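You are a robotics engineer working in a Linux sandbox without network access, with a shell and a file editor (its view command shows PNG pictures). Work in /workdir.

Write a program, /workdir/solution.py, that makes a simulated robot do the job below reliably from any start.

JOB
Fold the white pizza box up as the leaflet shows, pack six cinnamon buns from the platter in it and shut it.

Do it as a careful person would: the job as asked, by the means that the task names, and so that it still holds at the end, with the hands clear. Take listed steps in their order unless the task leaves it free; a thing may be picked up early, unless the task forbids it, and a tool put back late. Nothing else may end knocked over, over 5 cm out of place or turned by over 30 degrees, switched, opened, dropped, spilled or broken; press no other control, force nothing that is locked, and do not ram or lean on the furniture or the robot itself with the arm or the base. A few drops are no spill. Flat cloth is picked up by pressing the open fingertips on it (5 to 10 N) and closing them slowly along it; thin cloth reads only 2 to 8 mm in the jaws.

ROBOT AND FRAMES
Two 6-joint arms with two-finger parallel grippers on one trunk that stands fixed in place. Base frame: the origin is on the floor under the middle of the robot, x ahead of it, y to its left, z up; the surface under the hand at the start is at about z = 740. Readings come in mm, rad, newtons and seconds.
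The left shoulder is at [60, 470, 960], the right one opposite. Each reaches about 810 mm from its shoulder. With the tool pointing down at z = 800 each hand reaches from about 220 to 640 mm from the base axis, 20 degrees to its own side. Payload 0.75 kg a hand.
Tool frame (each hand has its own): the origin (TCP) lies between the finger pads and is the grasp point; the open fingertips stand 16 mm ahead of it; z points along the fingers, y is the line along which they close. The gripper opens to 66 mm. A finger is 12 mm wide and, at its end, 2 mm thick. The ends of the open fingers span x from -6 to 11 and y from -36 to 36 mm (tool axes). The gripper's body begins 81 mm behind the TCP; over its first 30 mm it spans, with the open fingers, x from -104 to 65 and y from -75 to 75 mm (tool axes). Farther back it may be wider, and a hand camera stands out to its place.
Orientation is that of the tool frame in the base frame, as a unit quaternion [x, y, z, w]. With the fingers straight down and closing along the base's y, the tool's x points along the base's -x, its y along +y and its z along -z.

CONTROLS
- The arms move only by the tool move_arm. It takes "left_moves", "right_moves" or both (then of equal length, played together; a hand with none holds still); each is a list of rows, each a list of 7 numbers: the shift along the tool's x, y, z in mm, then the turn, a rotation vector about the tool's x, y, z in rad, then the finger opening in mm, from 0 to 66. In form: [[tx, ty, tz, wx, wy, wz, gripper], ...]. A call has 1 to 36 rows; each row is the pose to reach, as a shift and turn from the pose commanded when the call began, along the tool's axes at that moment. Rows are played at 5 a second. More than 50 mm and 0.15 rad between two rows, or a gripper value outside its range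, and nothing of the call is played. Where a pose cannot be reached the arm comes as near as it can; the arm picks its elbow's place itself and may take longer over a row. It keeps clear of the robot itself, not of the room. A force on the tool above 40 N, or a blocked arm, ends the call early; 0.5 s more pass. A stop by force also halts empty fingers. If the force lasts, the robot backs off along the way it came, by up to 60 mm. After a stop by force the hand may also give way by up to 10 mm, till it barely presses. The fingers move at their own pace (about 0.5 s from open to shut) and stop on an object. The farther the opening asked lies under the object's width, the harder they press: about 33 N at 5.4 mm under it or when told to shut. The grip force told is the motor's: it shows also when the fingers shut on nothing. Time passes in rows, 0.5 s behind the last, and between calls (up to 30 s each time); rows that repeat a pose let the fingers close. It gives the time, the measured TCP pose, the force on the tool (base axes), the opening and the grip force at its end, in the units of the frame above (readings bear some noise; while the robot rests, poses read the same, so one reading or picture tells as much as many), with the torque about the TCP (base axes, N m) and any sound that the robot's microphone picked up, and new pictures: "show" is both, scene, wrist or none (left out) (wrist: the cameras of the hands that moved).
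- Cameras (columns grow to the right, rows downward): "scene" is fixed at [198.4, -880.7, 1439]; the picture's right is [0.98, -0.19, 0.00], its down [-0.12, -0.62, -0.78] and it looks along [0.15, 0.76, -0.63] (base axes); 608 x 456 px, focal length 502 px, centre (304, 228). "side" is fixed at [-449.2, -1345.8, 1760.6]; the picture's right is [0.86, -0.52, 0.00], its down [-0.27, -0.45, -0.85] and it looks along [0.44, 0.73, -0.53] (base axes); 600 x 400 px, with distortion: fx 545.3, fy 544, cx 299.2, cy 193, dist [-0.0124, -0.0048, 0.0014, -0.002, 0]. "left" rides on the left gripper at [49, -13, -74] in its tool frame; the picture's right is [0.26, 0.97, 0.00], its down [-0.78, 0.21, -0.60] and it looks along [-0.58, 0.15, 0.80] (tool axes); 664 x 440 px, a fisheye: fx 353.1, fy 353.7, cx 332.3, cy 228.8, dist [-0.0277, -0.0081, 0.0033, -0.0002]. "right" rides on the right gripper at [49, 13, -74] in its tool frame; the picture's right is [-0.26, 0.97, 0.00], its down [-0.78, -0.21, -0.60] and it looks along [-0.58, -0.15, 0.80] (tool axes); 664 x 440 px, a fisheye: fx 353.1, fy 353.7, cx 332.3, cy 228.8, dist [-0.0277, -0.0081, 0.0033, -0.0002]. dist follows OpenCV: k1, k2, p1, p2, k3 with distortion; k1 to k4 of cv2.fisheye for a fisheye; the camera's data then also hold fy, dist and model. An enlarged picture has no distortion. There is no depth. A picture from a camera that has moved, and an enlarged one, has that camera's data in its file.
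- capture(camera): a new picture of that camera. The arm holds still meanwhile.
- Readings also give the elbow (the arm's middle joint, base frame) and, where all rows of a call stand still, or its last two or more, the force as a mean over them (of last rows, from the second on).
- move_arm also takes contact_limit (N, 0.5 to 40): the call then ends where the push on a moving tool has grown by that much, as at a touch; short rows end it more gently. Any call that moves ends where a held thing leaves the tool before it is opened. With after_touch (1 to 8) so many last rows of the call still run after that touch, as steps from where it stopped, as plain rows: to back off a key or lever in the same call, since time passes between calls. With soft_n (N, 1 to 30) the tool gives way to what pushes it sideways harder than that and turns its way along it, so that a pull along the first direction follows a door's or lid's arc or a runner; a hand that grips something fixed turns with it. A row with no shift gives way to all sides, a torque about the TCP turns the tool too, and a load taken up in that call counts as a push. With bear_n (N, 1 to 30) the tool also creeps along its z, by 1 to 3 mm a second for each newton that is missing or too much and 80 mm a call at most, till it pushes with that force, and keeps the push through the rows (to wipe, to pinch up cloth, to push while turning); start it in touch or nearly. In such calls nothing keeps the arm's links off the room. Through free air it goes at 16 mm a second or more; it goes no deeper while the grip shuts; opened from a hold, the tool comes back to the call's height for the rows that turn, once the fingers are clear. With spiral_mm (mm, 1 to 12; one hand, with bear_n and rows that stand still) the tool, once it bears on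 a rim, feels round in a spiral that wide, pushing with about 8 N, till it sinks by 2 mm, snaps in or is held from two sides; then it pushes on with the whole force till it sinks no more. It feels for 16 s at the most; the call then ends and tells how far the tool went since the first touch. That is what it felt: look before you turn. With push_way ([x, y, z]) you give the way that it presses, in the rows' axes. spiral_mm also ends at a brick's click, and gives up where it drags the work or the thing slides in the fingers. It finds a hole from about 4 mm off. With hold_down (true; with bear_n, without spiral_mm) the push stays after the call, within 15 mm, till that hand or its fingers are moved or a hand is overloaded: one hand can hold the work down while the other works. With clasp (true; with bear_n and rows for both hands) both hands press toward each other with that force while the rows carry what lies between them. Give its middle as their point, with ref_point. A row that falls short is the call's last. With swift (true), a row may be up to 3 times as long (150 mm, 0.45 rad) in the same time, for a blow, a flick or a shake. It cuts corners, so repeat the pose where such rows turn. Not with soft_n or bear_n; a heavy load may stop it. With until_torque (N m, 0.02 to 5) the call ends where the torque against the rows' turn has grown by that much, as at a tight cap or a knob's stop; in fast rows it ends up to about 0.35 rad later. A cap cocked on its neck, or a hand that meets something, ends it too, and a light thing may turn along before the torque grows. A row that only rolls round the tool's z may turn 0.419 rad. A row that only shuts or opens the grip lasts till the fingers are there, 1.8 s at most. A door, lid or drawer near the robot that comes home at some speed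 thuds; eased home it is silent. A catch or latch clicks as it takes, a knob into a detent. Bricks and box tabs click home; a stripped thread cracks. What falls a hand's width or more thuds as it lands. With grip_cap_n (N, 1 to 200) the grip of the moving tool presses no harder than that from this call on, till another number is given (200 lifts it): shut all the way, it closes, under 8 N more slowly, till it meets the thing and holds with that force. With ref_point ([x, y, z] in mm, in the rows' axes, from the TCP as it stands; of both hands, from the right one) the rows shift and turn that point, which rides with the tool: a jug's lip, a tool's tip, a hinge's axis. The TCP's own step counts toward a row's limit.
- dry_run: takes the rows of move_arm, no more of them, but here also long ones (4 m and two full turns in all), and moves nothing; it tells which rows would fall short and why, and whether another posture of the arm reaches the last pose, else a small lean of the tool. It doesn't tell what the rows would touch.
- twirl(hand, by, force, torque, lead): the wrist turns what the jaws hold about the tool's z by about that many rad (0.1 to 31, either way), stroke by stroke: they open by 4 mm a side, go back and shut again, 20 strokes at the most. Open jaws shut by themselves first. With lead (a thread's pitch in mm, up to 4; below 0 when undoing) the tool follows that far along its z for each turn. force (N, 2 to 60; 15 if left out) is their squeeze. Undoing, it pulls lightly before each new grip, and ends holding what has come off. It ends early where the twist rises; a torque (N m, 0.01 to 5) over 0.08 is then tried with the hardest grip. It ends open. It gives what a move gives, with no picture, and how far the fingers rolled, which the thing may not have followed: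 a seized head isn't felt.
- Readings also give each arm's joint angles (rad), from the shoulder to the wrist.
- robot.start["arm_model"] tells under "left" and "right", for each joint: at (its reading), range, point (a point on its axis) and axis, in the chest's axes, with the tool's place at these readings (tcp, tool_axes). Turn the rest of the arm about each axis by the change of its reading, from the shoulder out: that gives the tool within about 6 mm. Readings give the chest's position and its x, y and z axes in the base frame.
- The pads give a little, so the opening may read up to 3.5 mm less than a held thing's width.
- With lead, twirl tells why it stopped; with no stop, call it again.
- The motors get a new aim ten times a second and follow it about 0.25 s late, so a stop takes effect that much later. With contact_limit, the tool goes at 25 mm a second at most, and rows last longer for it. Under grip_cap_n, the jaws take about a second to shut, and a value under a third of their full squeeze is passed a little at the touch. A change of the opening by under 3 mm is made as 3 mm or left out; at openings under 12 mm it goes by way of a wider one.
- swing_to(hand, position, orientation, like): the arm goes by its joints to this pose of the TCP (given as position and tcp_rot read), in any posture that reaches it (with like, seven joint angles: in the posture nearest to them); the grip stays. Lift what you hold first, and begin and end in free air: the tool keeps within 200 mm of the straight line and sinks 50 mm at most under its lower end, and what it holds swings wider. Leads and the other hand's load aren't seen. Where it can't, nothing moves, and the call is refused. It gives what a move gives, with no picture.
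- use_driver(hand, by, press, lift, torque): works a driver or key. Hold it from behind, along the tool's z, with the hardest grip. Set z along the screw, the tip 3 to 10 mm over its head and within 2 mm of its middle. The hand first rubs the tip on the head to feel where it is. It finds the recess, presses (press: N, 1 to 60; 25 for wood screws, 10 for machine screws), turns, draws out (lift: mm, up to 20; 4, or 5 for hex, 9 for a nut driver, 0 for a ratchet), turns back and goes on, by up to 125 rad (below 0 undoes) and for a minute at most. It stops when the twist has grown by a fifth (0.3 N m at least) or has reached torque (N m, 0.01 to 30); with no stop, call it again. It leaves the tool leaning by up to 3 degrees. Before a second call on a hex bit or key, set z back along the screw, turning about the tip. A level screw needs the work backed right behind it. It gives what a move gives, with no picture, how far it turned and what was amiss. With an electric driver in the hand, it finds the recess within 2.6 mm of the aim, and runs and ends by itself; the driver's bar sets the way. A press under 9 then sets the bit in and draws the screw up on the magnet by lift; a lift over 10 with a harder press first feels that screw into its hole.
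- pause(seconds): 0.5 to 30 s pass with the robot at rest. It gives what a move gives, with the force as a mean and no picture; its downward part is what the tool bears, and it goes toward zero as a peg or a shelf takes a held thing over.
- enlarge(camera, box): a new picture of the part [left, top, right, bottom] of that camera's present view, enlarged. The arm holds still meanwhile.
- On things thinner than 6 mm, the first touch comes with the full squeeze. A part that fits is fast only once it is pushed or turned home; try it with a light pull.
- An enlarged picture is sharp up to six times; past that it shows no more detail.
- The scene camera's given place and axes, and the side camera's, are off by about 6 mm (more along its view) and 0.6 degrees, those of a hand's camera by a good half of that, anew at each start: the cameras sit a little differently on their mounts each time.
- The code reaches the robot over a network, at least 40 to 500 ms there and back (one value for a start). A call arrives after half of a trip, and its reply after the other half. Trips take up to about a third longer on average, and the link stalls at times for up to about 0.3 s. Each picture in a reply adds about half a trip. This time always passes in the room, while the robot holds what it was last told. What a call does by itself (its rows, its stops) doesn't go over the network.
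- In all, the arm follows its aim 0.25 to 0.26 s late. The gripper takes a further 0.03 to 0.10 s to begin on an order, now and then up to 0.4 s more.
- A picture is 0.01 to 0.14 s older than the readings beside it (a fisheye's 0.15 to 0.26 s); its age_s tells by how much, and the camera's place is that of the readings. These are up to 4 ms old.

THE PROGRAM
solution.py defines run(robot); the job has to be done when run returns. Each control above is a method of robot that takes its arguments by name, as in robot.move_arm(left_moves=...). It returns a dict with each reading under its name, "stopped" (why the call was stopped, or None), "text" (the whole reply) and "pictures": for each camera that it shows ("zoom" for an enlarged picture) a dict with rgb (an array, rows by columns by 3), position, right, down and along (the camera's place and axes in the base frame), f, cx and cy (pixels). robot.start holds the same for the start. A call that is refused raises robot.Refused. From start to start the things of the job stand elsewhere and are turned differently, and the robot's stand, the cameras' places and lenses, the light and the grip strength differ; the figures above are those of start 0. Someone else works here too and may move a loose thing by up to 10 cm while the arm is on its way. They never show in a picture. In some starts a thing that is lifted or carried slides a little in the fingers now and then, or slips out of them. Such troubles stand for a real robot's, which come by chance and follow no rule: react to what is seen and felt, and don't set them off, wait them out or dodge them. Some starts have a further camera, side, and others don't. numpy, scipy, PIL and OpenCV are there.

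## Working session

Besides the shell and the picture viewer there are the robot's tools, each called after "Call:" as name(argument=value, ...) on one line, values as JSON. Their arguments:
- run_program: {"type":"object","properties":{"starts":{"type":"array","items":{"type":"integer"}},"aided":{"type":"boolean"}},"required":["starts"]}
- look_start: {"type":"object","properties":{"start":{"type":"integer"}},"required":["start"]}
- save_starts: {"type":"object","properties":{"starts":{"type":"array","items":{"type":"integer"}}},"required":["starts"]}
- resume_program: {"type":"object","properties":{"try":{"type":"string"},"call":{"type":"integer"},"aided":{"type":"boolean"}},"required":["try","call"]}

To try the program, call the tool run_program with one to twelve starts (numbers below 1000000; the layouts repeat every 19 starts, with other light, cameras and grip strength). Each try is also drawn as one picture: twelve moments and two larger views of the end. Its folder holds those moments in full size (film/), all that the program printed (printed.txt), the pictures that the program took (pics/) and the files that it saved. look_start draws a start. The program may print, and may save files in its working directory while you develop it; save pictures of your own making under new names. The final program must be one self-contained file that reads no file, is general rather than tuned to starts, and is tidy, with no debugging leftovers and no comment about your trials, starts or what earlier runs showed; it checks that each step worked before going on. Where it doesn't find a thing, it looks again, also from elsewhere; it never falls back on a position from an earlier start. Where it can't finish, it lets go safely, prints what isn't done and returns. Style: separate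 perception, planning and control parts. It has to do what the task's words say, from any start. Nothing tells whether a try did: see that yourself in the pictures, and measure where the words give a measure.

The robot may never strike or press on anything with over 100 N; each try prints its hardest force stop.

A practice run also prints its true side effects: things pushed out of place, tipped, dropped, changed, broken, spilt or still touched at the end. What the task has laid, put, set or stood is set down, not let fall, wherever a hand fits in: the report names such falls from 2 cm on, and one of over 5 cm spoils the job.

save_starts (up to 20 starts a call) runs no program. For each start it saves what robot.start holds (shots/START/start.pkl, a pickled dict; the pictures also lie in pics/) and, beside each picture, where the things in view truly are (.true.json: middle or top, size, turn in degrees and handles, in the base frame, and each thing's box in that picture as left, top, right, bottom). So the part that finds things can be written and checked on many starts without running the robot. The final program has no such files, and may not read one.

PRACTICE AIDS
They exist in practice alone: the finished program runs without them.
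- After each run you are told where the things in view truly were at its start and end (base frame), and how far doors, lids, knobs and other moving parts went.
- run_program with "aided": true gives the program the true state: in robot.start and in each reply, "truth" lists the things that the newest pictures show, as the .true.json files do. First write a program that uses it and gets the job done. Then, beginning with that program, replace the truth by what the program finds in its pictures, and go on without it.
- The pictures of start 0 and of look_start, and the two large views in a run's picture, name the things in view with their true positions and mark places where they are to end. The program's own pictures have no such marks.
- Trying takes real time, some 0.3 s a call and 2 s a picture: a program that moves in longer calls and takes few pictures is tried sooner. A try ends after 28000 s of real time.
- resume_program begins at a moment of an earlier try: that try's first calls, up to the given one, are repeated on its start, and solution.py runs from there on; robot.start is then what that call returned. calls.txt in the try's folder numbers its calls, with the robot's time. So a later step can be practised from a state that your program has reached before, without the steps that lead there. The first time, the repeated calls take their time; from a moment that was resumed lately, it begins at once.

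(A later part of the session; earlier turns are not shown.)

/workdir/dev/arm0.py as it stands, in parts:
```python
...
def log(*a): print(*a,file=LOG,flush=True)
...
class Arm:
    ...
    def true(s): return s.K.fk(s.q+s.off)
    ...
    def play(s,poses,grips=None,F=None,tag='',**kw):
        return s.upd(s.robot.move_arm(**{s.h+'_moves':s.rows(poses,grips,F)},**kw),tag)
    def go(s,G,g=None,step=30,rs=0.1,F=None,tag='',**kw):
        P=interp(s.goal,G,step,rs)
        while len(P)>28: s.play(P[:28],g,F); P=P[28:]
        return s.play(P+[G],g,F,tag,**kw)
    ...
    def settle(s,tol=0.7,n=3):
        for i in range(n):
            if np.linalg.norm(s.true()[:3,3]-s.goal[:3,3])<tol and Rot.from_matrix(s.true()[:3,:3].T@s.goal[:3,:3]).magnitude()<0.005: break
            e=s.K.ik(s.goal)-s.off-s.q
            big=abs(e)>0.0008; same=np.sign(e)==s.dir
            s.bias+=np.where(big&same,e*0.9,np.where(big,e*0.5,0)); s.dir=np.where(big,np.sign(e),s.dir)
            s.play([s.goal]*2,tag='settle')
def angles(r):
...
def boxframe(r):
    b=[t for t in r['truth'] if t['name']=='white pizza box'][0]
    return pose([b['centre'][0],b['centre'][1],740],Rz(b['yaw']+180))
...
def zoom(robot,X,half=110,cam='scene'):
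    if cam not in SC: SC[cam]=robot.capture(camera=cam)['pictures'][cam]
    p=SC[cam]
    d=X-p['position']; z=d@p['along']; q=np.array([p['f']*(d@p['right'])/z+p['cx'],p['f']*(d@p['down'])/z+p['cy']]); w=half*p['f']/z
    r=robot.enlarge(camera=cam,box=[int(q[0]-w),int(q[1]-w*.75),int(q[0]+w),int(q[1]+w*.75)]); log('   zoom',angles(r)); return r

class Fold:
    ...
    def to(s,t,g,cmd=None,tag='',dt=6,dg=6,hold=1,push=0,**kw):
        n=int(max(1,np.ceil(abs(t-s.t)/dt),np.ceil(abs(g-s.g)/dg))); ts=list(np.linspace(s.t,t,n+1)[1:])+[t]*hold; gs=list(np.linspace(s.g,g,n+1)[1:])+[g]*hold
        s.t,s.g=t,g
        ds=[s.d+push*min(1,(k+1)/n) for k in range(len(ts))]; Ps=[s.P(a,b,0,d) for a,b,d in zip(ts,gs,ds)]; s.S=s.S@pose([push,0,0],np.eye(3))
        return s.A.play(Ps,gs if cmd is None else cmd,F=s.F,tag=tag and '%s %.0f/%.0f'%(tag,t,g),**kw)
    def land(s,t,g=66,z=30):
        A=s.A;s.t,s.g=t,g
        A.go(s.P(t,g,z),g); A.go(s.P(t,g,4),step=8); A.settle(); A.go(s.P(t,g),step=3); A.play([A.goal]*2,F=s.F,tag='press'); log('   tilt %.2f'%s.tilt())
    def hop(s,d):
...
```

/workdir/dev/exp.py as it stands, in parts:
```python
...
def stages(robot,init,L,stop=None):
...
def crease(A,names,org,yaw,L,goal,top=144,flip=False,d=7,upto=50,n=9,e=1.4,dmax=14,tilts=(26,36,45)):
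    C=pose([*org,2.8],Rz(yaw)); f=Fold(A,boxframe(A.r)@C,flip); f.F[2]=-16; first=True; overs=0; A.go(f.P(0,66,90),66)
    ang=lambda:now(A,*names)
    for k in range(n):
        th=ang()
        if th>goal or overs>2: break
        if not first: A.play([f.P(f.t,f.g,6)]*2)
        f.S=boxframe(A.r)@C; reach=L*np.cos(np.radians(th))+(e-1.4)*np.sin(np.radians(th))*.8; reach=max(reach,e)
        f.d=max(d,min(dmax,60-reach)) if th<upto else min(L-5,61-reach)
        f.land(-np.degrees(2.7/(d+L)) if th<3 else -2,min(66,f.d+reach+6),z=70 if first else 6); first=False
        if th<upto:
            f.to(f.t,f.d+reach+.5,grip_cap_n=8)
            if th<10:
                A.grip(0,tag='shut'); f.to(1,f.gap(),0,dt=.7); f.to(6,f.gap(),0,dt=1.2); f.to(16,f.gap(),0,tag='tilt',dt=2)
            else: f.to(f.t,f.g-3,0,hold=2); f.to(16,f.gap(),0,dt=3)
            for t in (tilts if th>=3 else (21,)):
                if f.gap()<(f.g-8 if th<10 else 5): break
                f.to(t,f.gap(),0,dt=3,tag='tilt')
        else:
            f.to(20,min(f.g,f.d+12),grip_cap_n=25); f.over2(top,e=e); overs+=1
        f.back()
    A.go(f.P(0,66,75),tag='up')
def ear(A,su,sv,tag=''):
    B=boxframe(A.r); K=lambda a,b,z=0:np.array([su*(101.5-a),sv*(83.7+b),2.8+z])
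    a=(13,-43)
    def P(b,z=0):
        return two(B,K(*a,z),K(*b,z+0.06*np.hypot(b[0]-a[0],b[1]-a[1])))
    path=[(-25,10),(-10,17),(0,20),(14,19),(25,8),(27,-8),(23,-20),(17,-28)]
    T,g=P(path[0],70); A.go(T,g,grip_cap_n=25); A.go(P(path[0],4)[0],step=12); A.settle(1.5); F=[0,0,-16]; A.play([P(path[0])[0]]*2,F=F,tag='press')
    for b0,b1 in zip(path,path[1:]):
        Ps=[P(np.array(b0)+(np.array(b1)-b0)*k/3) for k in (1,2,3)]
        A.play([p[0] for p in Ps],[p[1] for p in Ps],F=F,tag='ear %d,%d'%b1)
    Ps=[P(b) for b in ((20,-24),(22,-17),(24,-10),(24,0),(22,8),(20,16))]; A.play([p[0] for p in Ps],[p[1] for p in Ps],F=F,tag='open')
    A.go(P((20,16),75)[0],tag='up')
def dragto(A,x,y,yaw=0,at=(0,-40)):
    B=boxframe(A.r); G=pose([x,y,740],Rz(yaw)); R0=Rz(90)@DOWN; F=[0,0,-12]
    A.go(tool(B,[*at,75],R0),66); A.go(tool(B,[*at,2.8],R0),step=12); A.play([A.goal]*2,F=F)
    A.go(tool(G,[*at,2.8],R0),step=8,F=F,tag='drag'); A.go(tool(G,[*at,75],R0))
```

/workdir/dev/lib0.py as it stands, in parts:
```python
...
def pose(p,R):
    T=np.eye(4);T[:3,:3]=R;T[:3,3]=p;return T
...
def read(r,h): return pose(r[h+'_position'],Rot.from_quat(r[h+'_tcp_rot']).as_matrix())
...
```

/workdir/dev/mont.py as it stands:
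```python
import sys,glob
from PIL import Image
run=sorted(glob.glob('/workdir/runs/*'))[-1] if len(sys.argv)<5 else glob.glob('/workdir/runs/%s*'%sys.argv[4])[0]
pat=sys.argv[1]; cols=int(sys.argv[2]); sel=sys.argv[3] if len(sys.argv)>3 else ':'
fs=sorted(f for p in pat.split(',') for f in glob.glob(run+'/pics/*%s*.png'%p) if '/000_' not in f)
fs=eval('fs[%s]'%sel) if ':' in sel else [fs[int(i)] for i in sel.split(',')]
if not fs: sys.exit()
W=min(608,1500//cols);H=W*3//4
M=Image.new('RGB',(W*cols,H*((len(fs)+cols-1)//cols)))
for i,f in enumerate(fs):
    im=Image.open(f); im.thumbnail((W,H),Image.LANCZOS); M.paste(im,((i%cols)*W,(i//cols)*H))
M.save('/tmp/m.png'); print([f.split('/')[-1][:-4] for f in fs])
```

```bash
cd /workdir; dev/L 100 'rbe|lbe'; python3 dev/mont.py zoom 2
```

```text
runs/027_start12
== d3
drag r t542 e5,-13,1 F-6,-11,15 h3.2,3.9 g 65.2 0.1   [382 -238 741 14 t0] | ls 68 | rs 74 | lfe 73 | rfe 77
CKPT d3 call 326
== fw
press r t559 e1,1,1 F-1,0,17 h3.8,1.4 g 65.2 0.0   [381 -236 742 14 t0] | iw 76 | wt 17 | rfe 77 | lfe 73 | ls 68 | rs 74
shut r t566 e1,-0,1 F1,3,18 h3.7,1.3 g 60.4 8.8   [381 -236 742 14 t0] | wt 17 | iw 76 | rfe 77 | lfe 73 | ls 68 | rs 74
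tilt 16/60 r t572 e1,1,1 F2,4,20 h4.0,20.5 g 59.6 6.6   [381 -236 742 14 t0] | fw 18 | iw 76 | wt 21 | rfe 77 | lfe 73 | ls 68 | rs 74
tilt 21/60 r t574 e1,1,1 F3,4,18 h3.9,25.3 g 59.4 5.5   [381 -236 742 14 t0] | fw 23 | iw 76 | wt 21 | rfe 77 | lfe 73 | ls 68 | rs 74
back -2/66 r t576 e1,1,1 F-2,-2,16 h3.8,2.1 g 65.0 0.1   [381 -237 742 14 t0] | fw 8 | wt 17 | iw 76 | rfe 77 | lfe 73 | ls 68 | rs 74
press r t586 e0,-1,1 F-2,-1,18 h3.6,1.3 g 65.6 0.4   [381 -236 742 14 t0] | fw 8 | wt 17 | iw 76 | rfe 77 | lfe 73 | rs 74 | ls 68
shut r t593 e0,-1,1 F2,3,18 h3.6,1.3 g 61.2 9.3   [381 -236 742 14 t0] | fw 8 | wt 17 | iw 76 | rfe 77 | lfe 73 | rs 74 | ls 68
tilt 16/61 r t599 e0,-1,1 F2,3,18 h3.9,20.1 g 60.2 6.3   [381 -236 741 14 t0] | fw 27 | wt 17 | iw 76 | rfe 77 | lfe 73 | rs 74 | ls 68
tilt 26/60 r t602 e-0,0,1 F1,1,14 h4.5,29.3 g 56.0 9.2   [381 -237 742 14 t0] | fw 35 | wt 18 | iw 76 | rfe 77 | lfe 73 | rs 74 | ls 68
tilt 36/56 r t604 e-1,1,2 F0,1,19 h4.6,37.9 g 56.0 8.0   [381 -237 742 14 t0] | fw 45 | wt 19 | iw 76 | rfe 77 | lfe 73 | rs 74 | ls 68
tilt 45/56 r t605 e-1,1,2 F-0,-1,18 h5.0,45.0 g 56.0 8.0   [381 -237 742 14 t0] | fw 54 | wt 19 | iw 76 | rfe 77 | lfe 75 | rs 74 | ls 68
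back -2/66 r t609 e-0,1,1 F-1,-2,15 h3.7,2.4 g 64.6 0.0   [381 -238 742 14 t0] | fw 22 | wt 18 | iw 76 | rfe 77 | lfe 74 | rs 74 | ls 68
press r t619 e0,-0,1 F-3,-2,16 h3.7,1.1 g 64.8 0.0   [381 -238 742 14 t0] | fw 22 | wt 18 | iw 76 | rfe 77 | lfe 74 | rs 74 | ls 68
tilt 26/36 r t625 e1,-3,-1 F0,0,15 h4.0,15.0 g 25.4 5.4   [381 -238 741 14 t0] | fw 84 | wt 17 | iw 58 | rfe 93 | lfe 99 | ls 68 | rs 73
tilt 36/25 r t627 e0,0,1 F0,1,18 h4.3,18.3 g 23.6 5.3   [381 -238 741 14 t0] | fw 97 | wt 17 | iw 54 | lfe 117 | rfe 120 | ls 72 | rs 73
tilt 45/24 r t629 e-0,1,1 F-1,-1,18 h4.1,20.9 g 23.8 6.5   [381 -238 741 14 t0] | fw 104 | wt 21 | iw 51 | lfe 146 | rfe 147 | ls 68 | rs 69
back -2/66 r t632 e1,-1,1 F-4,-4,17 h3.7,1.9 g 65.6 0.1   [381 -240 742 14 t0] | fw 54 | wt 17 | iw 61 | lfe 78 | rfe 80 | ls 68 | rs 68
up r t634 e0,1,0 F-1,-0,-6 h78.2,78.2 g 66.0 0.1   [380 -241 742 14 t0] | iw 61 | wt 17 | fw 52 | lfe 78 | rfe 80 | ls 68 | rs 68
CKPT fw call 378
== f2
   zoom [380 -241 742 14 t0] | iw 61 | wt 17 | fw 52 | lfe 78 | rfe 80 | ls 68 | rs 68
CKPT f2 call 381
['435_zoom']
```

View /tmp/m.png

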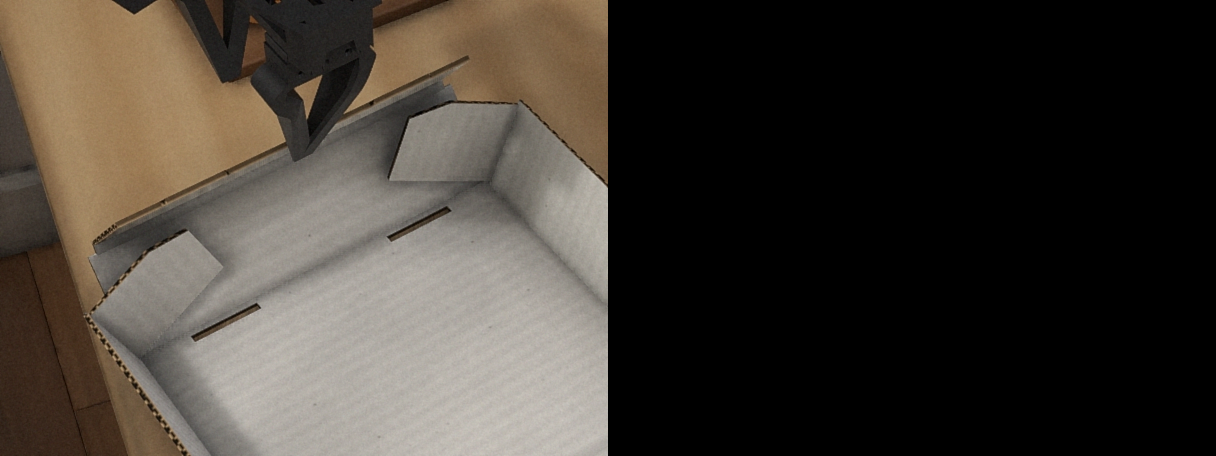

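```bash
cd /workdir
python3 - <<'E'
import json,pickle
for s in range(19):
    T=json.load(open(f'shots/{s}/pics/000_scene.true.json'))
    T=T if isinstance(T,list) else T.get('things',T)
    b=[t for t in T if t['name']=='white pizza box'][0]; p=[t for t in T if t['name']=='platter'][0]
    st=pickle.load(open(f'shots/{s}/start.pkl','rb'))
    print(s,b['centre'][:2],b['yaw']%360-180,'plat',p['centre'][:2],p['yaw']+90,'cams',list(st['pictures']),[round(x) for x in st['pictures']['scene']['position']])
E
ls dev/*.png /tmp/*.png; cat dev/top.py | head -30
```

```text
0 [330.0, -150.0] 7.0 plat [377.0, 143.0] 2.0 cams ['scene', 'right', 'left', 'side'] [198, -881, 1439]
1 [468.0, -180.0] -5.0 plat [445.0, 148.0] 1.0 cams ['scene', 'right', 'left', 'side'] [130, -838, 1427]
2 [433.0, -127.0] -2.0 plat [464.0, 193.0] -11.0 cams ['scene', 'right', 'left', 'side'] [243, -840, 1353]
3 [350.0, -173.0] -12.0 plat [355.0, 146.0] 4.0 cams ['scene', 'right', 'left', 'side'] [160, -786, 1470]
4 [439.0, -230.0] -9.0 plat [430.0, 95.0] -10.0 cams ['scene', 'right', 'left', 'side'] [17, -917, 1337]
5 [394.0, -260.0] -22.0 plat [346.0, 98.0] 4.0 cams ['scene', 'right', 'left', 'side'] [-20, 383, 1530]
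6 [343.0, -222.0] 5.0 plat [342.0, 147.0] 3.0 cams ['scene', 'right', 'left', 'side'] [-117, 440, 1474]
7 [452.0, -199.0] 5.0 plat [405.0, 100.0] 0.0 cams ['scene', 'right', 'left', 'side'] [244, -943, 1395]
8 [447.0, -191.0] -7.0 plat [476.0, 100.0] -12.0 cams ['scene', 'right', 'left', 'side'] [719, 463, 1539]
9 [333.0, -170.0] 9.0 plat [336.0, 148.0] 0.0 cams ['scene', 'right', 'left', 'side'] [-137, 327, 1527]
10 [454.0, -242.0] 8.0 plat [405.0, 100.0] 0.0 cams ['scene', 'right', 'left', 'side'] [113, -780, 1614]
11 [358.0, -183.0] 16.0 plat [352.0, 142.0] 1.0 cams ['scene', 'right', 'left', 'side'] [-58, 277, 1635]
12 [437.0, -230.0] 2.0 plat [470.0, 92.0] 8.0 cams ['scene', 'right', 'left', 'side'] [206, -827, 1507]
13 [374.0, -222.0] 0.0 plat [370.0, 146.0] -4.0 cams ['scene', 'right', 'left', 'side'] [125, -776, 1563]
14 [373.0, -169.0] -4.0 plat [335.0, 141.0] 16.0 cams ['scene', 'right', 'left', 'side'] [760, -638, 1532]
15 [472.0, -254.0] 0.0 plat [466.0, 94.0] 9.0 cams ['scene', 'right', 'left', 'side'] [63, -808, 1493]
16 [428.0, -155.0] 15.0 plat [461.0, 146.0] -4.0 cams ['scene', 'right', 'left', 'side'] [26, -771, 1468]
17 [399.0, -274.0] -35.0 plat [405.0, 100.0] 0.0 cams ['scene', 'right', 'left', 'side'] [238, -920, 1444]
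18 [512.0, -260.0] -10.0 plat [454.0, 93.0] 2.0 cams ['scene', 'right', 'left', 'side'] [156, -990, 1346]
/tmp/m.png
/tmp/m0.png
/tmp/m1.png
/tmp/m12.png
/tmp/m18.png
/tmp/m6.png
dev/rect_raw.png
import sys; sys.path.insert(0,'/workdir/dev')
from vis0 import *
tiles=[]
for s in range(19):
    d=pickle.load(open(f'shots/{s}/start.pkl','rb')); p=d['pictures']['scene']
    xs=np.arange(900,100,-3.5); ys=np.arange(330,-740,-3.5); Y,X=np.meshgrid(ys,xs)
    q=proj(p,tf(np.linalg.inv(campose(p)),np.stack([X,Y,0*X+740],-1))).astype(np.float32)
    im=cv2.remap(p['rgb'][...,::-1].copy(),q[...,0],q[...,1],cv2.INTER_LINEAR)
    for x in range(200,900,100): cv2.line(im,(0,int((900-x)/3.5)),(1000 if x in (200,600) else 8,int((900-x)/3.5)),(0,0,255),1)
    for y in range(-700,301,100): cv2.line(im,(int((330-y)/3.5),0),(int((330-y)/3.5),1000 if y==0 else 8),(0,0,255),1)
    cv2.putText(im,str(s),(12,25),0,0.7,(0,255,255),2); tiles.append(im)
tiles.append(tiles[0]*0)
cv2.imwrite('/tmp/m.png',np.vstack([np.hstack(tiles[i:i+5]) for i in range(0,20,5)]))
```

```bash
cd /workdir; python3 - <<'E'
s=open('/workdir/dev/arm0.py').read()
s=s.replace("        s.t,s.g=t,g\n        ds=","        g0=s.g; s.t,s.g=t,g\n        ds=").replace("return s.A.play(Ps,gs if cmd is None else cmd","return s.A.play(Ps,([g0]+gs[:-1] if hold else gs) if cmd is None else cmd")
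open('/workdir/dev/arm0.py','w').write(s)
s=open('/workdir/dev/exp.py').read()
s=s.replace("overs>2","overs>3").replace("(tilts if th>=3 else (21,))","(tilts if th>=3 or names==['front wall'] else (21,))")
s=s.replace("path=[(-25,10),(-10,17),(0,20),(14,19),(25,8),(27,-8),(23,-20),(17,-28)]","path=[(-25,10),(-10,17),(0,20),(14,19),(25,8),(27,-8),(23,-20)]")
s=s.replace("((20,-24),(22,-17),(24,-10),(24,0),(22,8),(20,16))","((24,-17),(25,-12),(25,-6),(24,0),(23,6),(22,11),(20,16))")
open('/workdir/dev/exp.py','w').write(s)
E
cat > solution.py <<'E'
import sys; sys.path.insert(0,'/workdir/dev')
from exp import *
def init(robot): return {'R':Arm(robot,'right',np.radians([-.27,.23,-.44,.3,2.88,1.48])),'L':Arm(robot,'left',np.radians([-.95,.41,-.66,1.83,-.11,3.8]))}
def look(robot,J): zoom(robot,boxframe(J['R'].r)[:3,3],200)
def front(robot,J): zoom(robot,(boxframe(J['R'].r)@[0,90,20,1])[:3],150)
def run(robot):
    stages(robot,init,[
     ('rs',lambda r,J:crease(J['R'],['right side'],(-101.5,0),0,53.5,82,top=152,n=10)),
     ('ls',lambda r,J:crease(J['R'],['left side'],(101.5,0),180,53.5,82,top=152,flip=True,n=10)),
     ('rfe',lambda r,J:ear(J['R'],-1,1)),('lfe',lambda r,J:ear(J['R'],1,1)),
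     ('roll',lambda r,J:crease(J['R'],['wall top','inner wall'],(0,140),-90,57.2,90,top=175,e=7,n=10)),
     ('fw',lambda r,J:crease(J['R'],['front wall'],(0,86.5),-90,61.6,15,d=1.5,upto=100,n=5)),('f2',front)])
E
```

```text
(no output)
```

Call:
run_program(starts=[13], aided=true)

```text
start 13: the program ran to its end; ended at 130 s after 80 calls; force stops 1, the hardest at 40 N; side effects: buns box is still touched; picture: runs/028_start13/film.png
truly, at the start (base frame, mm): white pizza box middle [374.0, -222.0, 741.0], turned -180.0 degrees; cinnamon bun middle [458.0, 181.0, 762.0], turned -6.0 degrees; white pizza box inside top [374.0, -223.0, 743.0], turned -180.0 degrees; cinnamon bun middle [288.0, 195.0, 762.0], turned 86.0 degrees; cinnamon bun middle [366.0, 104.0, 762.0], turned -73.0 degrees; cinnamon bun middle [451.0, 98.0, 762.0], turned 61.0 degrees; cinnamon bun middle [282.0, 111.0, 762.0], turned 153.0 degrees; cinnamon bun middle [373.0, 188.0, 762.0], turned -140.0 degrees; platter middle [370.0, 146.0, 745.0], turned -94.0 degrees; white pizza box right front ear middle [246.0, -109.0, 741.0], turned to -0.0 degrees (shut 90.0, open 0.0); white pizza box wall top middle [374.0, -78.0, 741.0], turned to -0.0 degrees (shut 90.0, open 0.0); white pizza box front wall middle [374.0, -108.0, 741.0], turned to -0.0 degrees (shut 90.0, open 0.0); white pizza box inner wall middle [374.0, -49.0, 741.0], turned to -0.0 degrees (shut 90.0, open 0.0); white pizza box right side middle [246.0, -222.0, 741.0], turned to 0.0 degrees (shut 90.0, open 0.0); white pizza box left front ear middle [502.0, -109.0, 741.0], turned to -0.0 degrees (shut 90.0, open 0.0); white pizza box right back ear middle [246.0, -334.0, 741.0], turned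 to 0.0 degrees (shut 90.0, open 0.0)
truly, at the end (base frame, mm): white pizza box middle [427.0, -220.0, 741.0], turned -179.0 degrees; cinnamon bun middle [458.0, 181.0, 762.0], turned -6.0 degrees; white pizza box inside top [427.0, -221.0, 743.0], turned -179.0 degrees; cinnamon bun middle [288.0, 195.0, 762.0], turned 86.0 degrees; cinnamon bun middle [366.0, 104.0, 762.0], turned -73.0 degrees; cinnamon bun middle [451.0, 98.0, 762.0], turned 61.0 degrees; cinnamon bun middle [282.0, 111.0, 762.0], turned 153.0 degrees; cinnamon bun middle [373.0, 188.0, 762.0], turned -140.0 degrees; white pizza box right side middle [306.0, -221.0, 759.0], turned to 42.1 degrees (shut 90.0, open 0.0); white pizza box right back ear middle [308.0, -334.0, 760.0], turned to 0.6 degrees (shut 90.0, open 0.0); white pizza box right front ear middle [305.0, -108.0, 760.0], turned to 0.6 degrees (shut 90.0, open 0.0); white pizza box back wall middle [429.0, -333.0, 742.0], turned to 0.0 degrees (shut 90.0, open 0.0); white pizza box front wall middle [426.0, -106.0, 742.0], turned to 0.0 degrees (shut 90.0, open 0.0); white pizza box wall top middle [426.0, -77.0, 742.0], turned to -0.0 degrees (shut 90.0, open 0.0); white pizza box inner wall middle [426.0, -47.0, 742.0], turned to 0.0 degrees (shut 90.0, open 0.0); white pizza box right lid wing middle [312.0, -446.0, 742.0], turned to 0.0 degrees (shut 90.0, open 0.0)
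truly, parts that move: white pizza box right front ear turns from 90 (shut) to 0 (open) degrees: -0 at the start, -0 to 0.6 on the way, 0.6 at the end; white pizza box wall top turns from 90 (shut) to 0 (open) degrees: -0 at the start, -0 to -0 on the way, -0 at the end; white pizza box front wall turns from 90 (shut) to 0 (open) degrees: -0 at the start, -0 to -0 on the way, 0 at the end; white pizza box inner wall turns from 90 (shut) to 0 (open) degrees: -0 at the start, -0 to -0 on the way, 0 at the end; white pizza box right side turns from 90 (shut) to 0 (open) degrees: 0 at the start, 0 to 44.2 on the way, 42.1 at the end; white pizza box left front ear turns from 90 (shut) to 0 (open) degrees: -0 at the start, -0 to -0 on the way, -0 at the end; white pizza box right back ear turns from 90 (shut) to 0 (open) degrees: 0 at the start, 0 to 0.6 on the way, 0.6 at the end; white pizza box back wall turns from 90 (shut) to 0 (open) degrees: -0 at the start, -0 to -0 on the way, 0 at the end
```

```bash
cd /workdir; dev/L 300 'rbe|lbe' | grep -E '^(==|back|over|CKPT|up|  STOP|open|tilt 45| )' | cut -c1-135
```

```text
== rs
back -2/66 r t29 e-2,-4,5 F5,6,-6 h7.3,6.2 g 65.6 0.0   [378 -222 741 0 t0]
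back -2/66 r t54 e0,-2,5 F5,5,-5 h7.7,5.9 g 66.0 0.3   [384 -222 742 -1 t0]
back -2/66 r t79 e3,-2,1 F6,6,-2 h3.6,2.0 g 66.0 0.1   [424 -220 742 1 t0] | rfe 1
back -2/66 r t105 e-3,-1,1 F1,2,17 h3.3,1.6 g 65.2 0.0   [424 -220 741 1 t0] | rs 8 | rfe 1
  STOP stopped in row 3 (right hand): the force on the tool passed its limit at 40 N (the readings are from after the stop); the comman
           ~~~~~^^^^^^^^^^^^^^^^^^^^^^^^^^^^^^^^^^^^^^^^^^^^^^^^^^^^^^^^^^^^^^^^^^^
  File "/workdir/dev/arm0.py", line 42, in upd
    if 'passed its limit' in r['stopped']: raise RuntimeError('stop')
                                           ^^^^^^^^^^^^^^^^^^^^^^^^^^
   zoom [427 -220 741 1 t0] | rs 43 | rfe 1
```

```bash
cd /workdir; cut -c1-140 runs/028_start13/log.txt | head -50; python3 dev/mont.py zoom 2
```

```text
== rs
press r t12 e-1,-2,10 F0,-0,4 h12.7,10.2 g 66.0 0.0   [374 -222 741 0 t0]
   tilt -2.17
shut r t17 e-2,-3,10 F-4,-3,3 h11.1,11.1 g 0.2 0.1   [374 -222 741 0 t0]
tilt 16/0 r t24 e1,-7,3 F-6,-4,3 h6.2,6.3 g 0.2 0.0   [374 -222 741 0 t0]
tilt 21/0 r t26 e-0,-7,2 F-6,-4,4 h5.0,5.0 g 0.2 0.1   [374 -222 741 0 t0]
back -2/66 r t29 e-2,-4,5 F5,6,-6 h7.3,6.2 g 65.6 0.0   [378 -222 741 0 t0]
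press r t37 e1,1,9 F-1,-3,4 h12.2,8.9 g 65.6 0.1   [378 -222 741 0 t0]
   tilt -2.91
shut r t42 e1,-2,8 F0,-1,2 h9.8,9.8 g 0.0 0.1   [378 -222 741 0 t0]
tilt 16/0 r t49 e2,-5,1 F-7,-4,7 h3.8,3.8 g 0.0 0.1   [378 -222 741 0 t0]
tilt 21/0 r t50 e3,-4,1 F-7,-4,10 h3.6,3.6 g 0.0 0.1   [378 -222 741 0 t0]
back -2/66 r t54 e0,-2,5 F5,5,-5 h7.7,5.9 g 66.0 0.3   [384 -222 742 -1 t0]
press r t61 e-0,0,3 F1,2,4 h6.2,3.3 g 66.0 0.0   [384 -222 741 -1 t0]
   tilt -2.48
shut r t68 e-0,-2,2 F-2,-3,3 h3.9,3.9 g 0.0 25.5   [400 -222 742 0 t0]
tilt 16/0 r t74 e-8,1,0 F-13,-5,24 h3.2,3.2 g 0.0 25.0   [417 -218 742 0 t0]
tilt 21/0 r t76 e-7,1,0 F-13,-6,27 h3.1,3.1 g 0.0 25.3   [417 -218 742 0 t0]
back -2/66 r t79 e3,-2,1 F6,6,-2 h3.6,2.0 g 66.0 0.1   [424 -220 742 1 t0] | rfe 1 | rbe 1
press r t88 e-2,-1,1 F4,2,14 h3.5,0.4 g 65.4 0.0   [424 -220 742 1 t0] | rbe 1 | rfe 1
   tilt -2.71
shut r t95 e-5,-1,1 F-2,2,17 h3.4,0.8 g 63.2 8.2   [424 -220 741 1 t0] | rbe 1 | rfe 1
tilt 16/63 r t101 e-4,-1,-0 F-10,-4,30 h3.4,18.9 g 62.0 9.4   [424 -220 741 1 t0] | rs 21 | rbe 1 | rfe 1
tilt 21/62 r t102 e-3,-1,-0 F-11,-6,35 h3.4,24.1 g 61.6 7.8   [424 -220 741 1 t0] | rs 27 | rbe 1 | rfe 1
back -2/66 r t105 e-3,-1,1 F1,2,17 h3.3,1.6 g 65.2 0.0   [424 -220 741 1 t0] | rs 8 | rbe 1 | rfe 1
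press r t114 e-1,-1,1 F2,2,14 h3.4,0.9 g 65.6 0.4   [426 -220 741 1 t0] | rs 8 | rbe 1 | rfe 1
   tilt -2.20
shut r t120 e-3,-1,0 F-3,-0,16 h3.4,0.9 g 62.8 8.2   [426 -220 741 1 t0] | rs 8 | rbe 1 | rfe 1
tilt 16/62 r t127 e-2,-1,-0 F-9,-4,30 h3.4,18.3 g 61.2 8.5   [426 -220 741 1 t0] | rs 28 | rbe 1 | rfe 1
tilt 26/61 r t129 e-1,-0,-0 F-10,-6,38 h3.5,28.1 g 59.6 8.3   [426 -220 741 1 t0] | rs 40 | rbe 1 | rfe 1
tilt 36/60 r t130 e-6,0,-1 F4,3,4 h4.5,31.4 g 58.2 3.8 stopped in row 3 (right hand): the force on the tool passed its limit at 40 N (the re
  STOP stopped in row 3 (right hand): the force on the tool passed its limit at 40 N (the readings are from after the stop); the commanded p
           ~~~~~^^^^^^^^^^^^^^^^^^^^^^^^^^^^^^^^^^^^^^^^^^^^^^^^^^^^^^^^^^^^^^^^^^^
  File "/workdir/dev/arm0.py", line 42, in upd
    if 'passed its limit' in r['stopped']: raise RuntimeError('stop')
                                           ^^^^^^^^^^^^^^^^^^^^^^^^^^
RuntimeError: stop

   zoom [427 -220 741 1 t0] | rs 43 | rbe 1 | rfe 1
['100_zoom']
```

View /workdir/runs/028_start13/film.png

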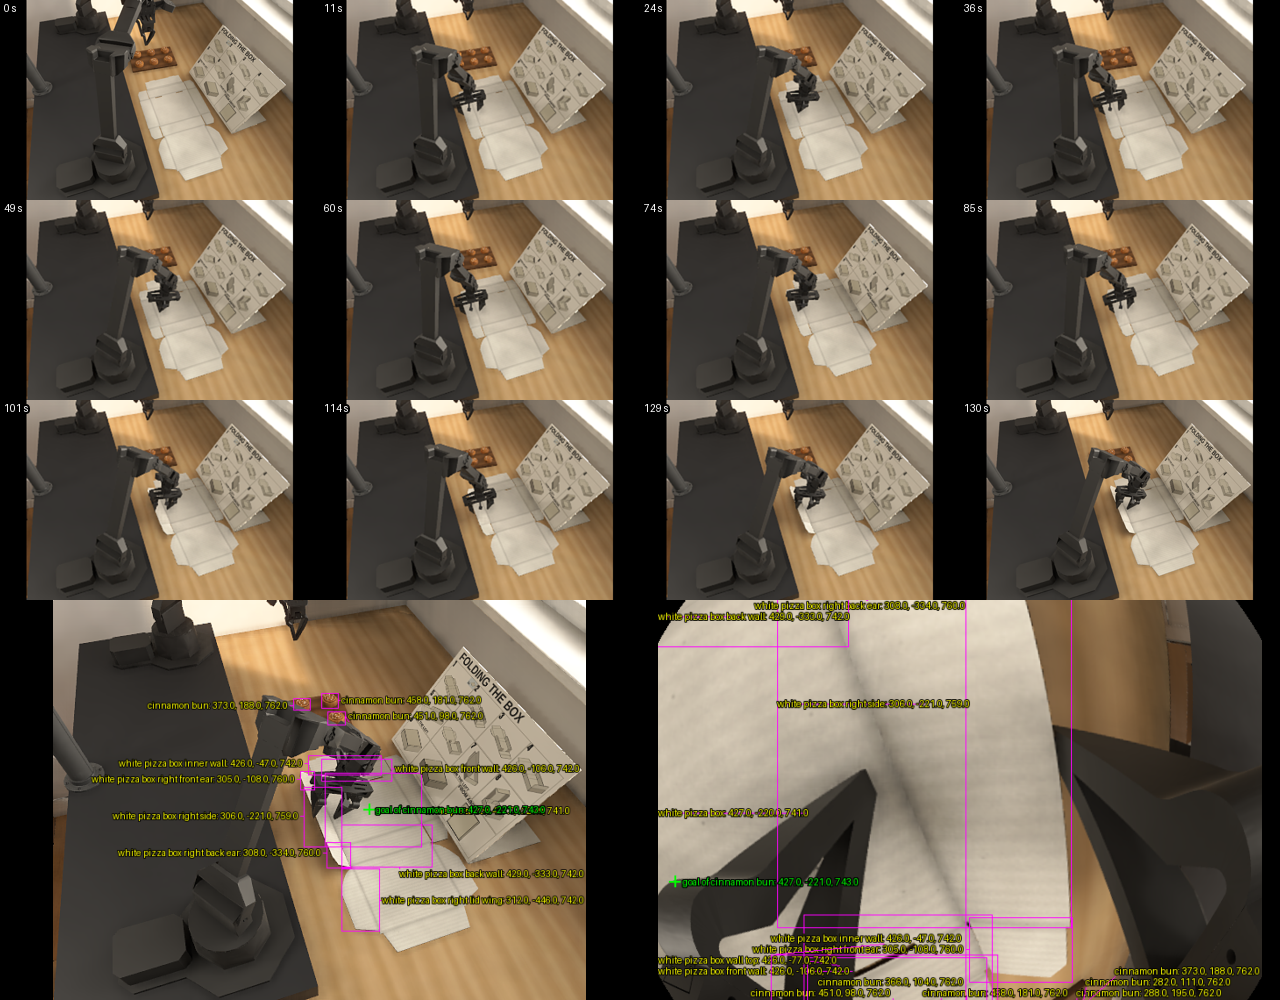

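```bash
cd /workdir
cat > solution.py <<'E'
import sys; sys.path.insert(0,'/workdir/dev')
from exp import *
def run(robot):
    A=Arm(robot,'right'); A.go(pose([300,-230,860],Rz(90)@DOWN),66)
    for x in (230,240,250,255,260,270):
        r=robot.dry_run(right_moves=[row(A.C,pose([x,-230,757],Rz(90)@DOWN),66)]); log(x,list(r),r['text'][:420])
E
```

```text
(no output)
```

Call:
run_program(starts=[13])

```text
start 13: the program ran to its end; ended at 5 s after 7 calls; force stops 0; side effects: none; picture: runs/029_start13/film.png
truly, at the start (base frame, mm): white pizza box middle [374.0, -222.0, 741.0], turned -180.0 degrees; cinnamon bun middle [458.0, 181.0, 762.0], turned -6.0 degrees; white pizza box inside top [374.0, -223.0, 743.0], turned -180.0 degrees; cinnamon bun middle [288.0, 195.0, 762.0], turned 86.0 degrees; cinnamon bun middle [366.0, 104.0, 762.0], turned -73.0 degrees; cinnamon bun middle [451.0, 98.0, 762.0], turned 61.0 degrees; cinnamon bun middle [282.0, 111.0, 762.0], turned 153.0 degrees; cinnamon bun middle [373.0, 188.0, 762.0], turned -140.0 degrees; platter middle [370.0, 146.0, 745.0], turned -94.0 degrees; white pizza box right front ear middle [246.0, -109.0, 741.0], turned to -0.0 degrees (shut 90.0, open 0.0); white pizza box wall top middle [374.0, -78.0, 741.0], turned to -0.0 degrees (shut 90.0, open 0.0); white pizza box front wall middle [374.0, -108.0, 741.0], turned to -0.0 degrees (shut 90.0, open 0.0); white pizza box inner wall middle [374.0, -49.0, 741.0], turned to -0.0 degrees (shut 90.0, open 0.0); white pizza box right side middle [246.0, -222.0, 741.0], turned to 0.0 degrees (shut 90.0, open 0.0); white pizza box left front ear middle [502.0, -109.0, 741.0], turned to -0.0 degrees (shut 90.0, open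 0.0); white pizza box right back ear middle [246.0, -334.0, 741.0], turned to 0.0 degrees (shut 90.0, open 0.0)
truly, at the end (base frame, mm): white pizza box middle [374.0, -222.0, 741.0], turned -180.0 degrees; cinnamon bun middle [458.0, 181.0, 762.0], turned -6.0 degrees; white pizza box inside top [374.0, -223.0, 743.0], turned -180.0 degrees; cinnamon bun middle [288.0, 195.0, 762.0], turned 86.0 degrees; cinnamon bun middle [366.0, 104.0, 762.0], turned -73.0 degrees; cinnamon bun middle [451.0, 98.0, 762.0], turned 61.0 degrees; cinnamon bun middle [282.0, 111.0, 762.0], turned 153.0 degrees; cinnamon bun middle [373.0, 188.0, 762.0], turned -140.0 degrees; white pizza box right side middle [246.0, -222.0, 741.0], turned to 0.0 degrees (shut 90.0, open 0.0); white pizza box right back ear middle [246.0, -334.0, 741.0], turned to 0.0 degrees (shut 90.0, open 0.0); white pizza box back wall middle [374.0, -335.0, 741.0], turned to -0.0 degrees (shut 90.0, open 0.0); white pizza box right front ear middle [246.0, -109.0, 741.0], turned to -0.0 degrees (shut 90.0, open 0.0); white pizza box front wall middle [374.0, -108.0, 741.0], turned to -0.0 degrees (shut 90.0, open 0.0); white pizza box wall top middle [374.0, -78.0, 741.0], turned to -0.0 degrees (shut 90.0, open 0.0); white pizza box inner wall middle [374.0, -49.0, 741.0], turned to -0.0 degrees (shut 90.0, open 0.0); white pizza box left side middle [503.0, -222.0, 741.0], turned to 0.0 degrees (shut 90.0, open 0.0)
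truly, parts that move: white pizza box right front ear turns from 90 (shut) to 0 (open) degrees: -0 at the start, -0 to -0 on the way, -0 at the end; white pizza box wall top turns from 90 (shut) to 0 (open) degrees: -0 at the start, -0 to -0 on the way, -0 at the end; white pizza box front wall turns from 90 (shut) to 0 (open) degrees: -0 at the start, -0 to -0 on the way, -0 at the end; white pizza box inner wall turns from 90 (shut) to 0 (open) degrees: -0 at the start, -0 to -0 on the way, -0 at the end; white pizza box right side turns from 90 (shut) to 0 (open) degrees: 0 at the start, 0 to 0 on the way, 0 at the end; white pizza box left front ear turns from 90 (shut) to 0 (open) degrees: -0 at the start, -0 to -0 on the way, -0 at the end; white pizza box right back ear turns from 90 (shut) to 0 (open) degrees: 0 at the start, 0 to 0 on the way, 0 at the end; white pizza box back wall turns from 90 (shut) to 0 (open) degrees: -0 at the start, -0 to -0 on the way, -0 at the end
```

```bash
cd /workdir; cat runs/029*/log.txt
```

```text
230 ['stopped', 'text', 'right hand would fall short', 'pictures'] right hand would fall short: row 1 (row 1: the arm would meet the robot's body; short by 18.0 mm and 0.0 rad; no clear posture reaches the last pose from here; it does with the tool turned by [0.0, 0.262, 0.0] rad about the base axes)
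240 ['stopped', 'text', 'right hand would fall short', 'pictures'] right hand would fall short: row 1 (row 1: the arm would meet the robot's body; short by 10.0 mm and 0.0 rad; no clear posture reaches the last pose from here; it does with the tool turned by [-0.192, 0.192, 0.0] rad about the base axes)
250 ['stopped', 'text', 'right hand would fall short', 'pictures'] right hand would fall short: row 1 (row 1: the arm would meet the robot's body; short by 7.0 mm and 0.0 rad; no clear posture reaches the last pose from here; it does with the tool turned by [-0.192, 0.192, 0.0] rad about the base axes)
255 ['stopped', 'text', 'every row is in reach', 'pictures'] every row is in reach
260 ['stopped', 'text', 'every row is in reach', 'pictures'] every row is in reach
270 ['stopped', 'text', 'every row is in reach', 'pictures'] every row is in reach
```

```bash
cd /workdir
python3 - <<'E'
s=open('/workdir/dev/arm0.py').read()
s=s.replace("s.dir=np.where(big,np.sign(e),s.dir)\n","s.dir=np.where(big,np.sign(e),s.dir); s.bias=np.clip(s.bias,-.006,.006)\n")
s=s.replace("A=s.A;s.t,s.g=t,g\n","A=s.A;s.t,s.g=t,g; A.bias*=.5\n")
open('/workdir/dev/arm0.py','w').write(s)
E
cat > solution.py <<'E'
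import sys; sys.path.insert(0,'/workdir/dev')
from exp import *
def init(robot): return {'R':Arm(robot,'right',np.radians([-.27,.23,-.44,.3,2.88,1.48])),'L':Arm(robot,'left',np.radians([-.95,.41,-.66,1.83,-.11,3.8]))}
def look(robot,J): zoom(robot,boxframe(J['R'].r)[:3,3],200)
def front(robot,J): zoom(robot,(boxframe(J['R'].r)@[0,90,20,1])[:3],150)
def run(robot):
    stages(robot,init,[('d0',lambda r,J:dragto(J['R'],402,-222)),
     ('rs',lambda r,J:crease(J['R'],['right side'],(-101.5,0),0,53.5,82,top=152,n=10)),
     ('ls',lambda r,J:crease(J['R'],['left side'],(101.5,0),180,53.5,82,top=152,flip=True,n=10)),
     ('rfe',lambda r,J:ear(J['R'],-1,1)),('lfe',lambda r,J:ear(J['R'],1,1)),
     ('roll',lambda r,J:crease(J['R'],['wall top','inner wall'],(0,140),-90,57.2,90,top=175,e=7,n=10)),
     ('fw',lambda r,J:crease(J['R'],['front wall'],(0,86.5),-90,61.6,15,d=1.5,upto=100,n=5)),('f2',front)])
E
```

```text
(no output)
```

Call:
run_program(starts=[13], aided=true)

```text
start 13: the program ran to its end; ended at 256 s after 160 calls; force stops 1, the hardest at 40 N; side effects: none; picture: runs/030_start13/film.png
truly, at the start (base frame, mm): white pizza box middle [374.0, -222.0, 741.0], turned -180.0 degrees; cinnamon bun middle [458.0, 181.0, 762.0], turned -6.0 degrees; white pizza box inside top [374.0, -223.0, 743.0], turned -180.0 degrees; cinnamon bun middle [288.0, 195.0, 762.0], turned 86.0 degrees; cinnamon bun middle [366.0, 104.0, 762.0], turned -73.0 degrees; cinnamon bun middle [451.0, 98.0, 762.0], turned 61.0 degrees; cinnamon bun middle [282.0, 111.0, 762.0], turned 153.0 degrees; cinnamon bun middle [373.0, 188.0, 762.0], turned -140.0 degrees; platter middle [370.0, 146.0, 745.0], turned -94.0 degrees; white pizza box right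 front ear middle [246.0, -109.0, 741.0], turned to -0.0 degrees (shut 90.0, open 0.0); white pizza box wall top middle [374.0, -78.0, 741.0], turned to -0.0 degrees (shut 90.0, open 0.0); white pizza box front wall middle [374.0, -108.0, 741.0], turned to -0.0 degrees (shut 90.0, open 0.0); white pizza box inner wall middle [374.0, -49.0, 741.0], turned to -0.0 degrees (shut 90.0, open 0.0); white pizza box right side middle [246.0, -222.0, 741.0], turned to 0.0 degrees (shut 90.0, open 0.0); white pizza box left front ear middle [502.0, -109.0, 741.0], turned to -0.0 degrees (shut 90.0, open 0.0); white pizza box right back ear middle [246.0, -334.0, 741.0], turned to 0.0 degrees (shut 90.0, open 0.0)
truly, at the end (base frame, mm): white pizza box middle [458.0, -205.0, 742.0], turned -179.0 degrees; cinnamon bun middle [458.0, 181.0, 762.0], turned -6.0 degrees; white pizza box inside top [458.0, -207.0, 743.0], turned -179.0 degrees; cinnamon bun middle [288.0, 195.0, 762.0], turned 86.0 degrees; cinnamon bun middle [366.0, 104.0, 762.0], turned -73.0 degrees; cinnamon bun middle [451.0, 98.0, 762.0], turned 61.0 degrees; cinnamon bun middle [282.0, 111.0, 762.0], turned 153.0 degrees; cinnamon bun middle [373.0, 188.0, 762.0], turned -140.0 degrees; white pizza box left side middle [586.0, -202.0, 742.0], turned to 0.2 degrees (shut 90.0, open 0.0); white pizza box left front ear middle [583.0, -90.0, 742.0], turned to 0.4 degrees (shut 90.0, open 0.0); white pizza box left back ear middle [588.0, -315.0, 742.0], turned to 0.1 degrees (shut 90.0, open 0.0); pizza box leaflet middle [721.0, -225.0, 873.0], turned -90.0 degrees; white pizza box front wall middle [455.0, -92.0, 742.0], turned to 0.1 degrees (shut 90.0, open 0.0); white pizza box back wall middle [460.0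, -318.0, 742.0], turned to -0.0 degrees (shut 90.0, open 0.0); white pizza box wall top middle [454.0, -62.0, 742.0], turned to -0.0 degrees (shut 90.0, open 0.0); white pizza box inner wall middle [454.0, -33.0, 742.0], turned to -0.0 degrees (shut 90.0, open 0.0)
truly, parts that move: white pizza box right front ear turns from 90 (shut) to 0 (open) degrees: -0 at the start, -13.7 to 0.6 on the way, -1.9 at the end; white pizza box wall top turns from 90 (shut) to 0 (open) degrees: -0 at the start, -0 to -0 on the way, -0 at the end; white pizza box front wall turns from 90 (shut) to 0 (open) degrees: -0 at the start, -0 to 0.1 on the way, 0.1 at the end; white pizza box inner wall turns from 90 (shut) to 0 (open) degrees: -0 at the start, -0 to -0 on the way, -0 at the end; white pizza box right side turns from 90 (shut) to 0 (open) degrees: 0 at the start, -0.1 to 143.4 on the way, 79.5 at the end; white pizza box left front ear turns from 90 (shut) to 0 (open) degrees: -0 at the start, -0 to 0.4 on the way, 0.4 at the end; white pizza box right back ear turns from 90 (shut) to 0 (open) degrees: 0 at the start, -13.8 to 1 on the way, -2 at the end; white pizza box back wall turns from 90 (shut) to 0 (open) degrees: -0 at the start, -0 to 0.1 on the way, -0 at the end
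```

```bash
cd /workdir; dev/L 300 'rbe|lbe' | grep -E '^(==|back|over|CKPT|up|  STOP|open|tilt 45| )' | cut -c1-135
```

```text
== d0
CKPT d0 call 6
== rs
back -2/66 r t41 e-3,1,1 F0,2,18 h3.1,2.1 g 65.4 0.0   [406 -215 741 2 t0] | rfe 1
back -2/66 r t68 e-4,3,0 F-1,3,19 h3.2,1.6 g 65.2 0.1   [419 -212 741 2 t0]
back -2/66 r t97 e-2,-1,1 F-1,2,19 h3.5,2.1 g 65.8 0.7   [418 -212 741 2 t0]
back -2/66 r t123 e-5,3,1 F-0,3,18 h3.3,2.3 g 64.8 0.0   [433 -209 742 2 t0]
back -2/66 r t149 e-1,0,1 F3,3,15 h3.5,1.7 g 65.4 0.0   [434 -208 741 2 t0] | rs 11
tilt 45/53 r t170 e-7,0,1 F-11,-5,18 h4.5,40.5 g 50.4 6.3   [438 -207 741 2 t0] | rs 58
back -2/66 r t173 e-8,1,1 F-6,-0,26 h3.2,2.3 g 64.4 0.1   [438 -207 741 2 t0] | rs 27
tilt 45/47 r t191 e-6,0,1 F-11,-5,18 h4.6,36.1 g 43.8 6.4   [440 -207 741 2 t0] | rs 86
back -2/66 r t194 e-7,1,1 F-4,-1,24 h3.1,2.2 g 64.8 0.1   [440 -207 741 2 t0] | rs 42
back -2/66 r t212 e-2,1,0 F1,1,18 h3.3,1.6 g 65.6 0.1   [453 -205 741 1 t0] | rs 59
over 152 40/18 r t225 e-8,0,2 F-13,-7,22 h4.6,17.1 g 18.8 8.5   [452 -205 741 2 t0] | rs 141 | rfe -9
back -2/66 r t228 e-3,1,1 F-0,0,21 h3.2,1.9 g 65.2 0.1   [455 -205 741 1 t0] | rs 74 | rfe -1
over 152 40/25 r t241 e-7,1,2 F-11,-6,21 h4.6,21.7 g 25.8 7.5   [456 -205 741 1 t0] | rs 143 | rfe -14
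back -2/66 r t244 e-3,1,1 F-0,1,21 h3.2,2.1 g 65.2 0.1   [458 -205 741 1 t0] | rs 80 | rfe -2
up r t246 e-1,2,1 F0,2,-6 h78.5,78.2 g 66.0 0.1   [458 -205 742 1 t0] | rs 80 | rfe -2
CKPT rs call 153
== ls
  STOP stopped in row 2 (right hand): the force on the tool passed its limit at 40 N (the readings are from after the stop); the comman
           ~~~~~^^^^^^^^^^^^^^^^^^^^^^^^^^^^^^^^^^^^^^^^^^^^^^^^^^^^^^^^^^^^^^^^^^^
  File "/workdir/dev/arm0.py", line 42, in upd
    if 'passed its limit' in r['stopped']: raise RuntimeError('stop')
                                           ^^^^^^^^^^^^^^^^^^^^^^^^^^
   zoom [458 -205 742 1 t0]
```

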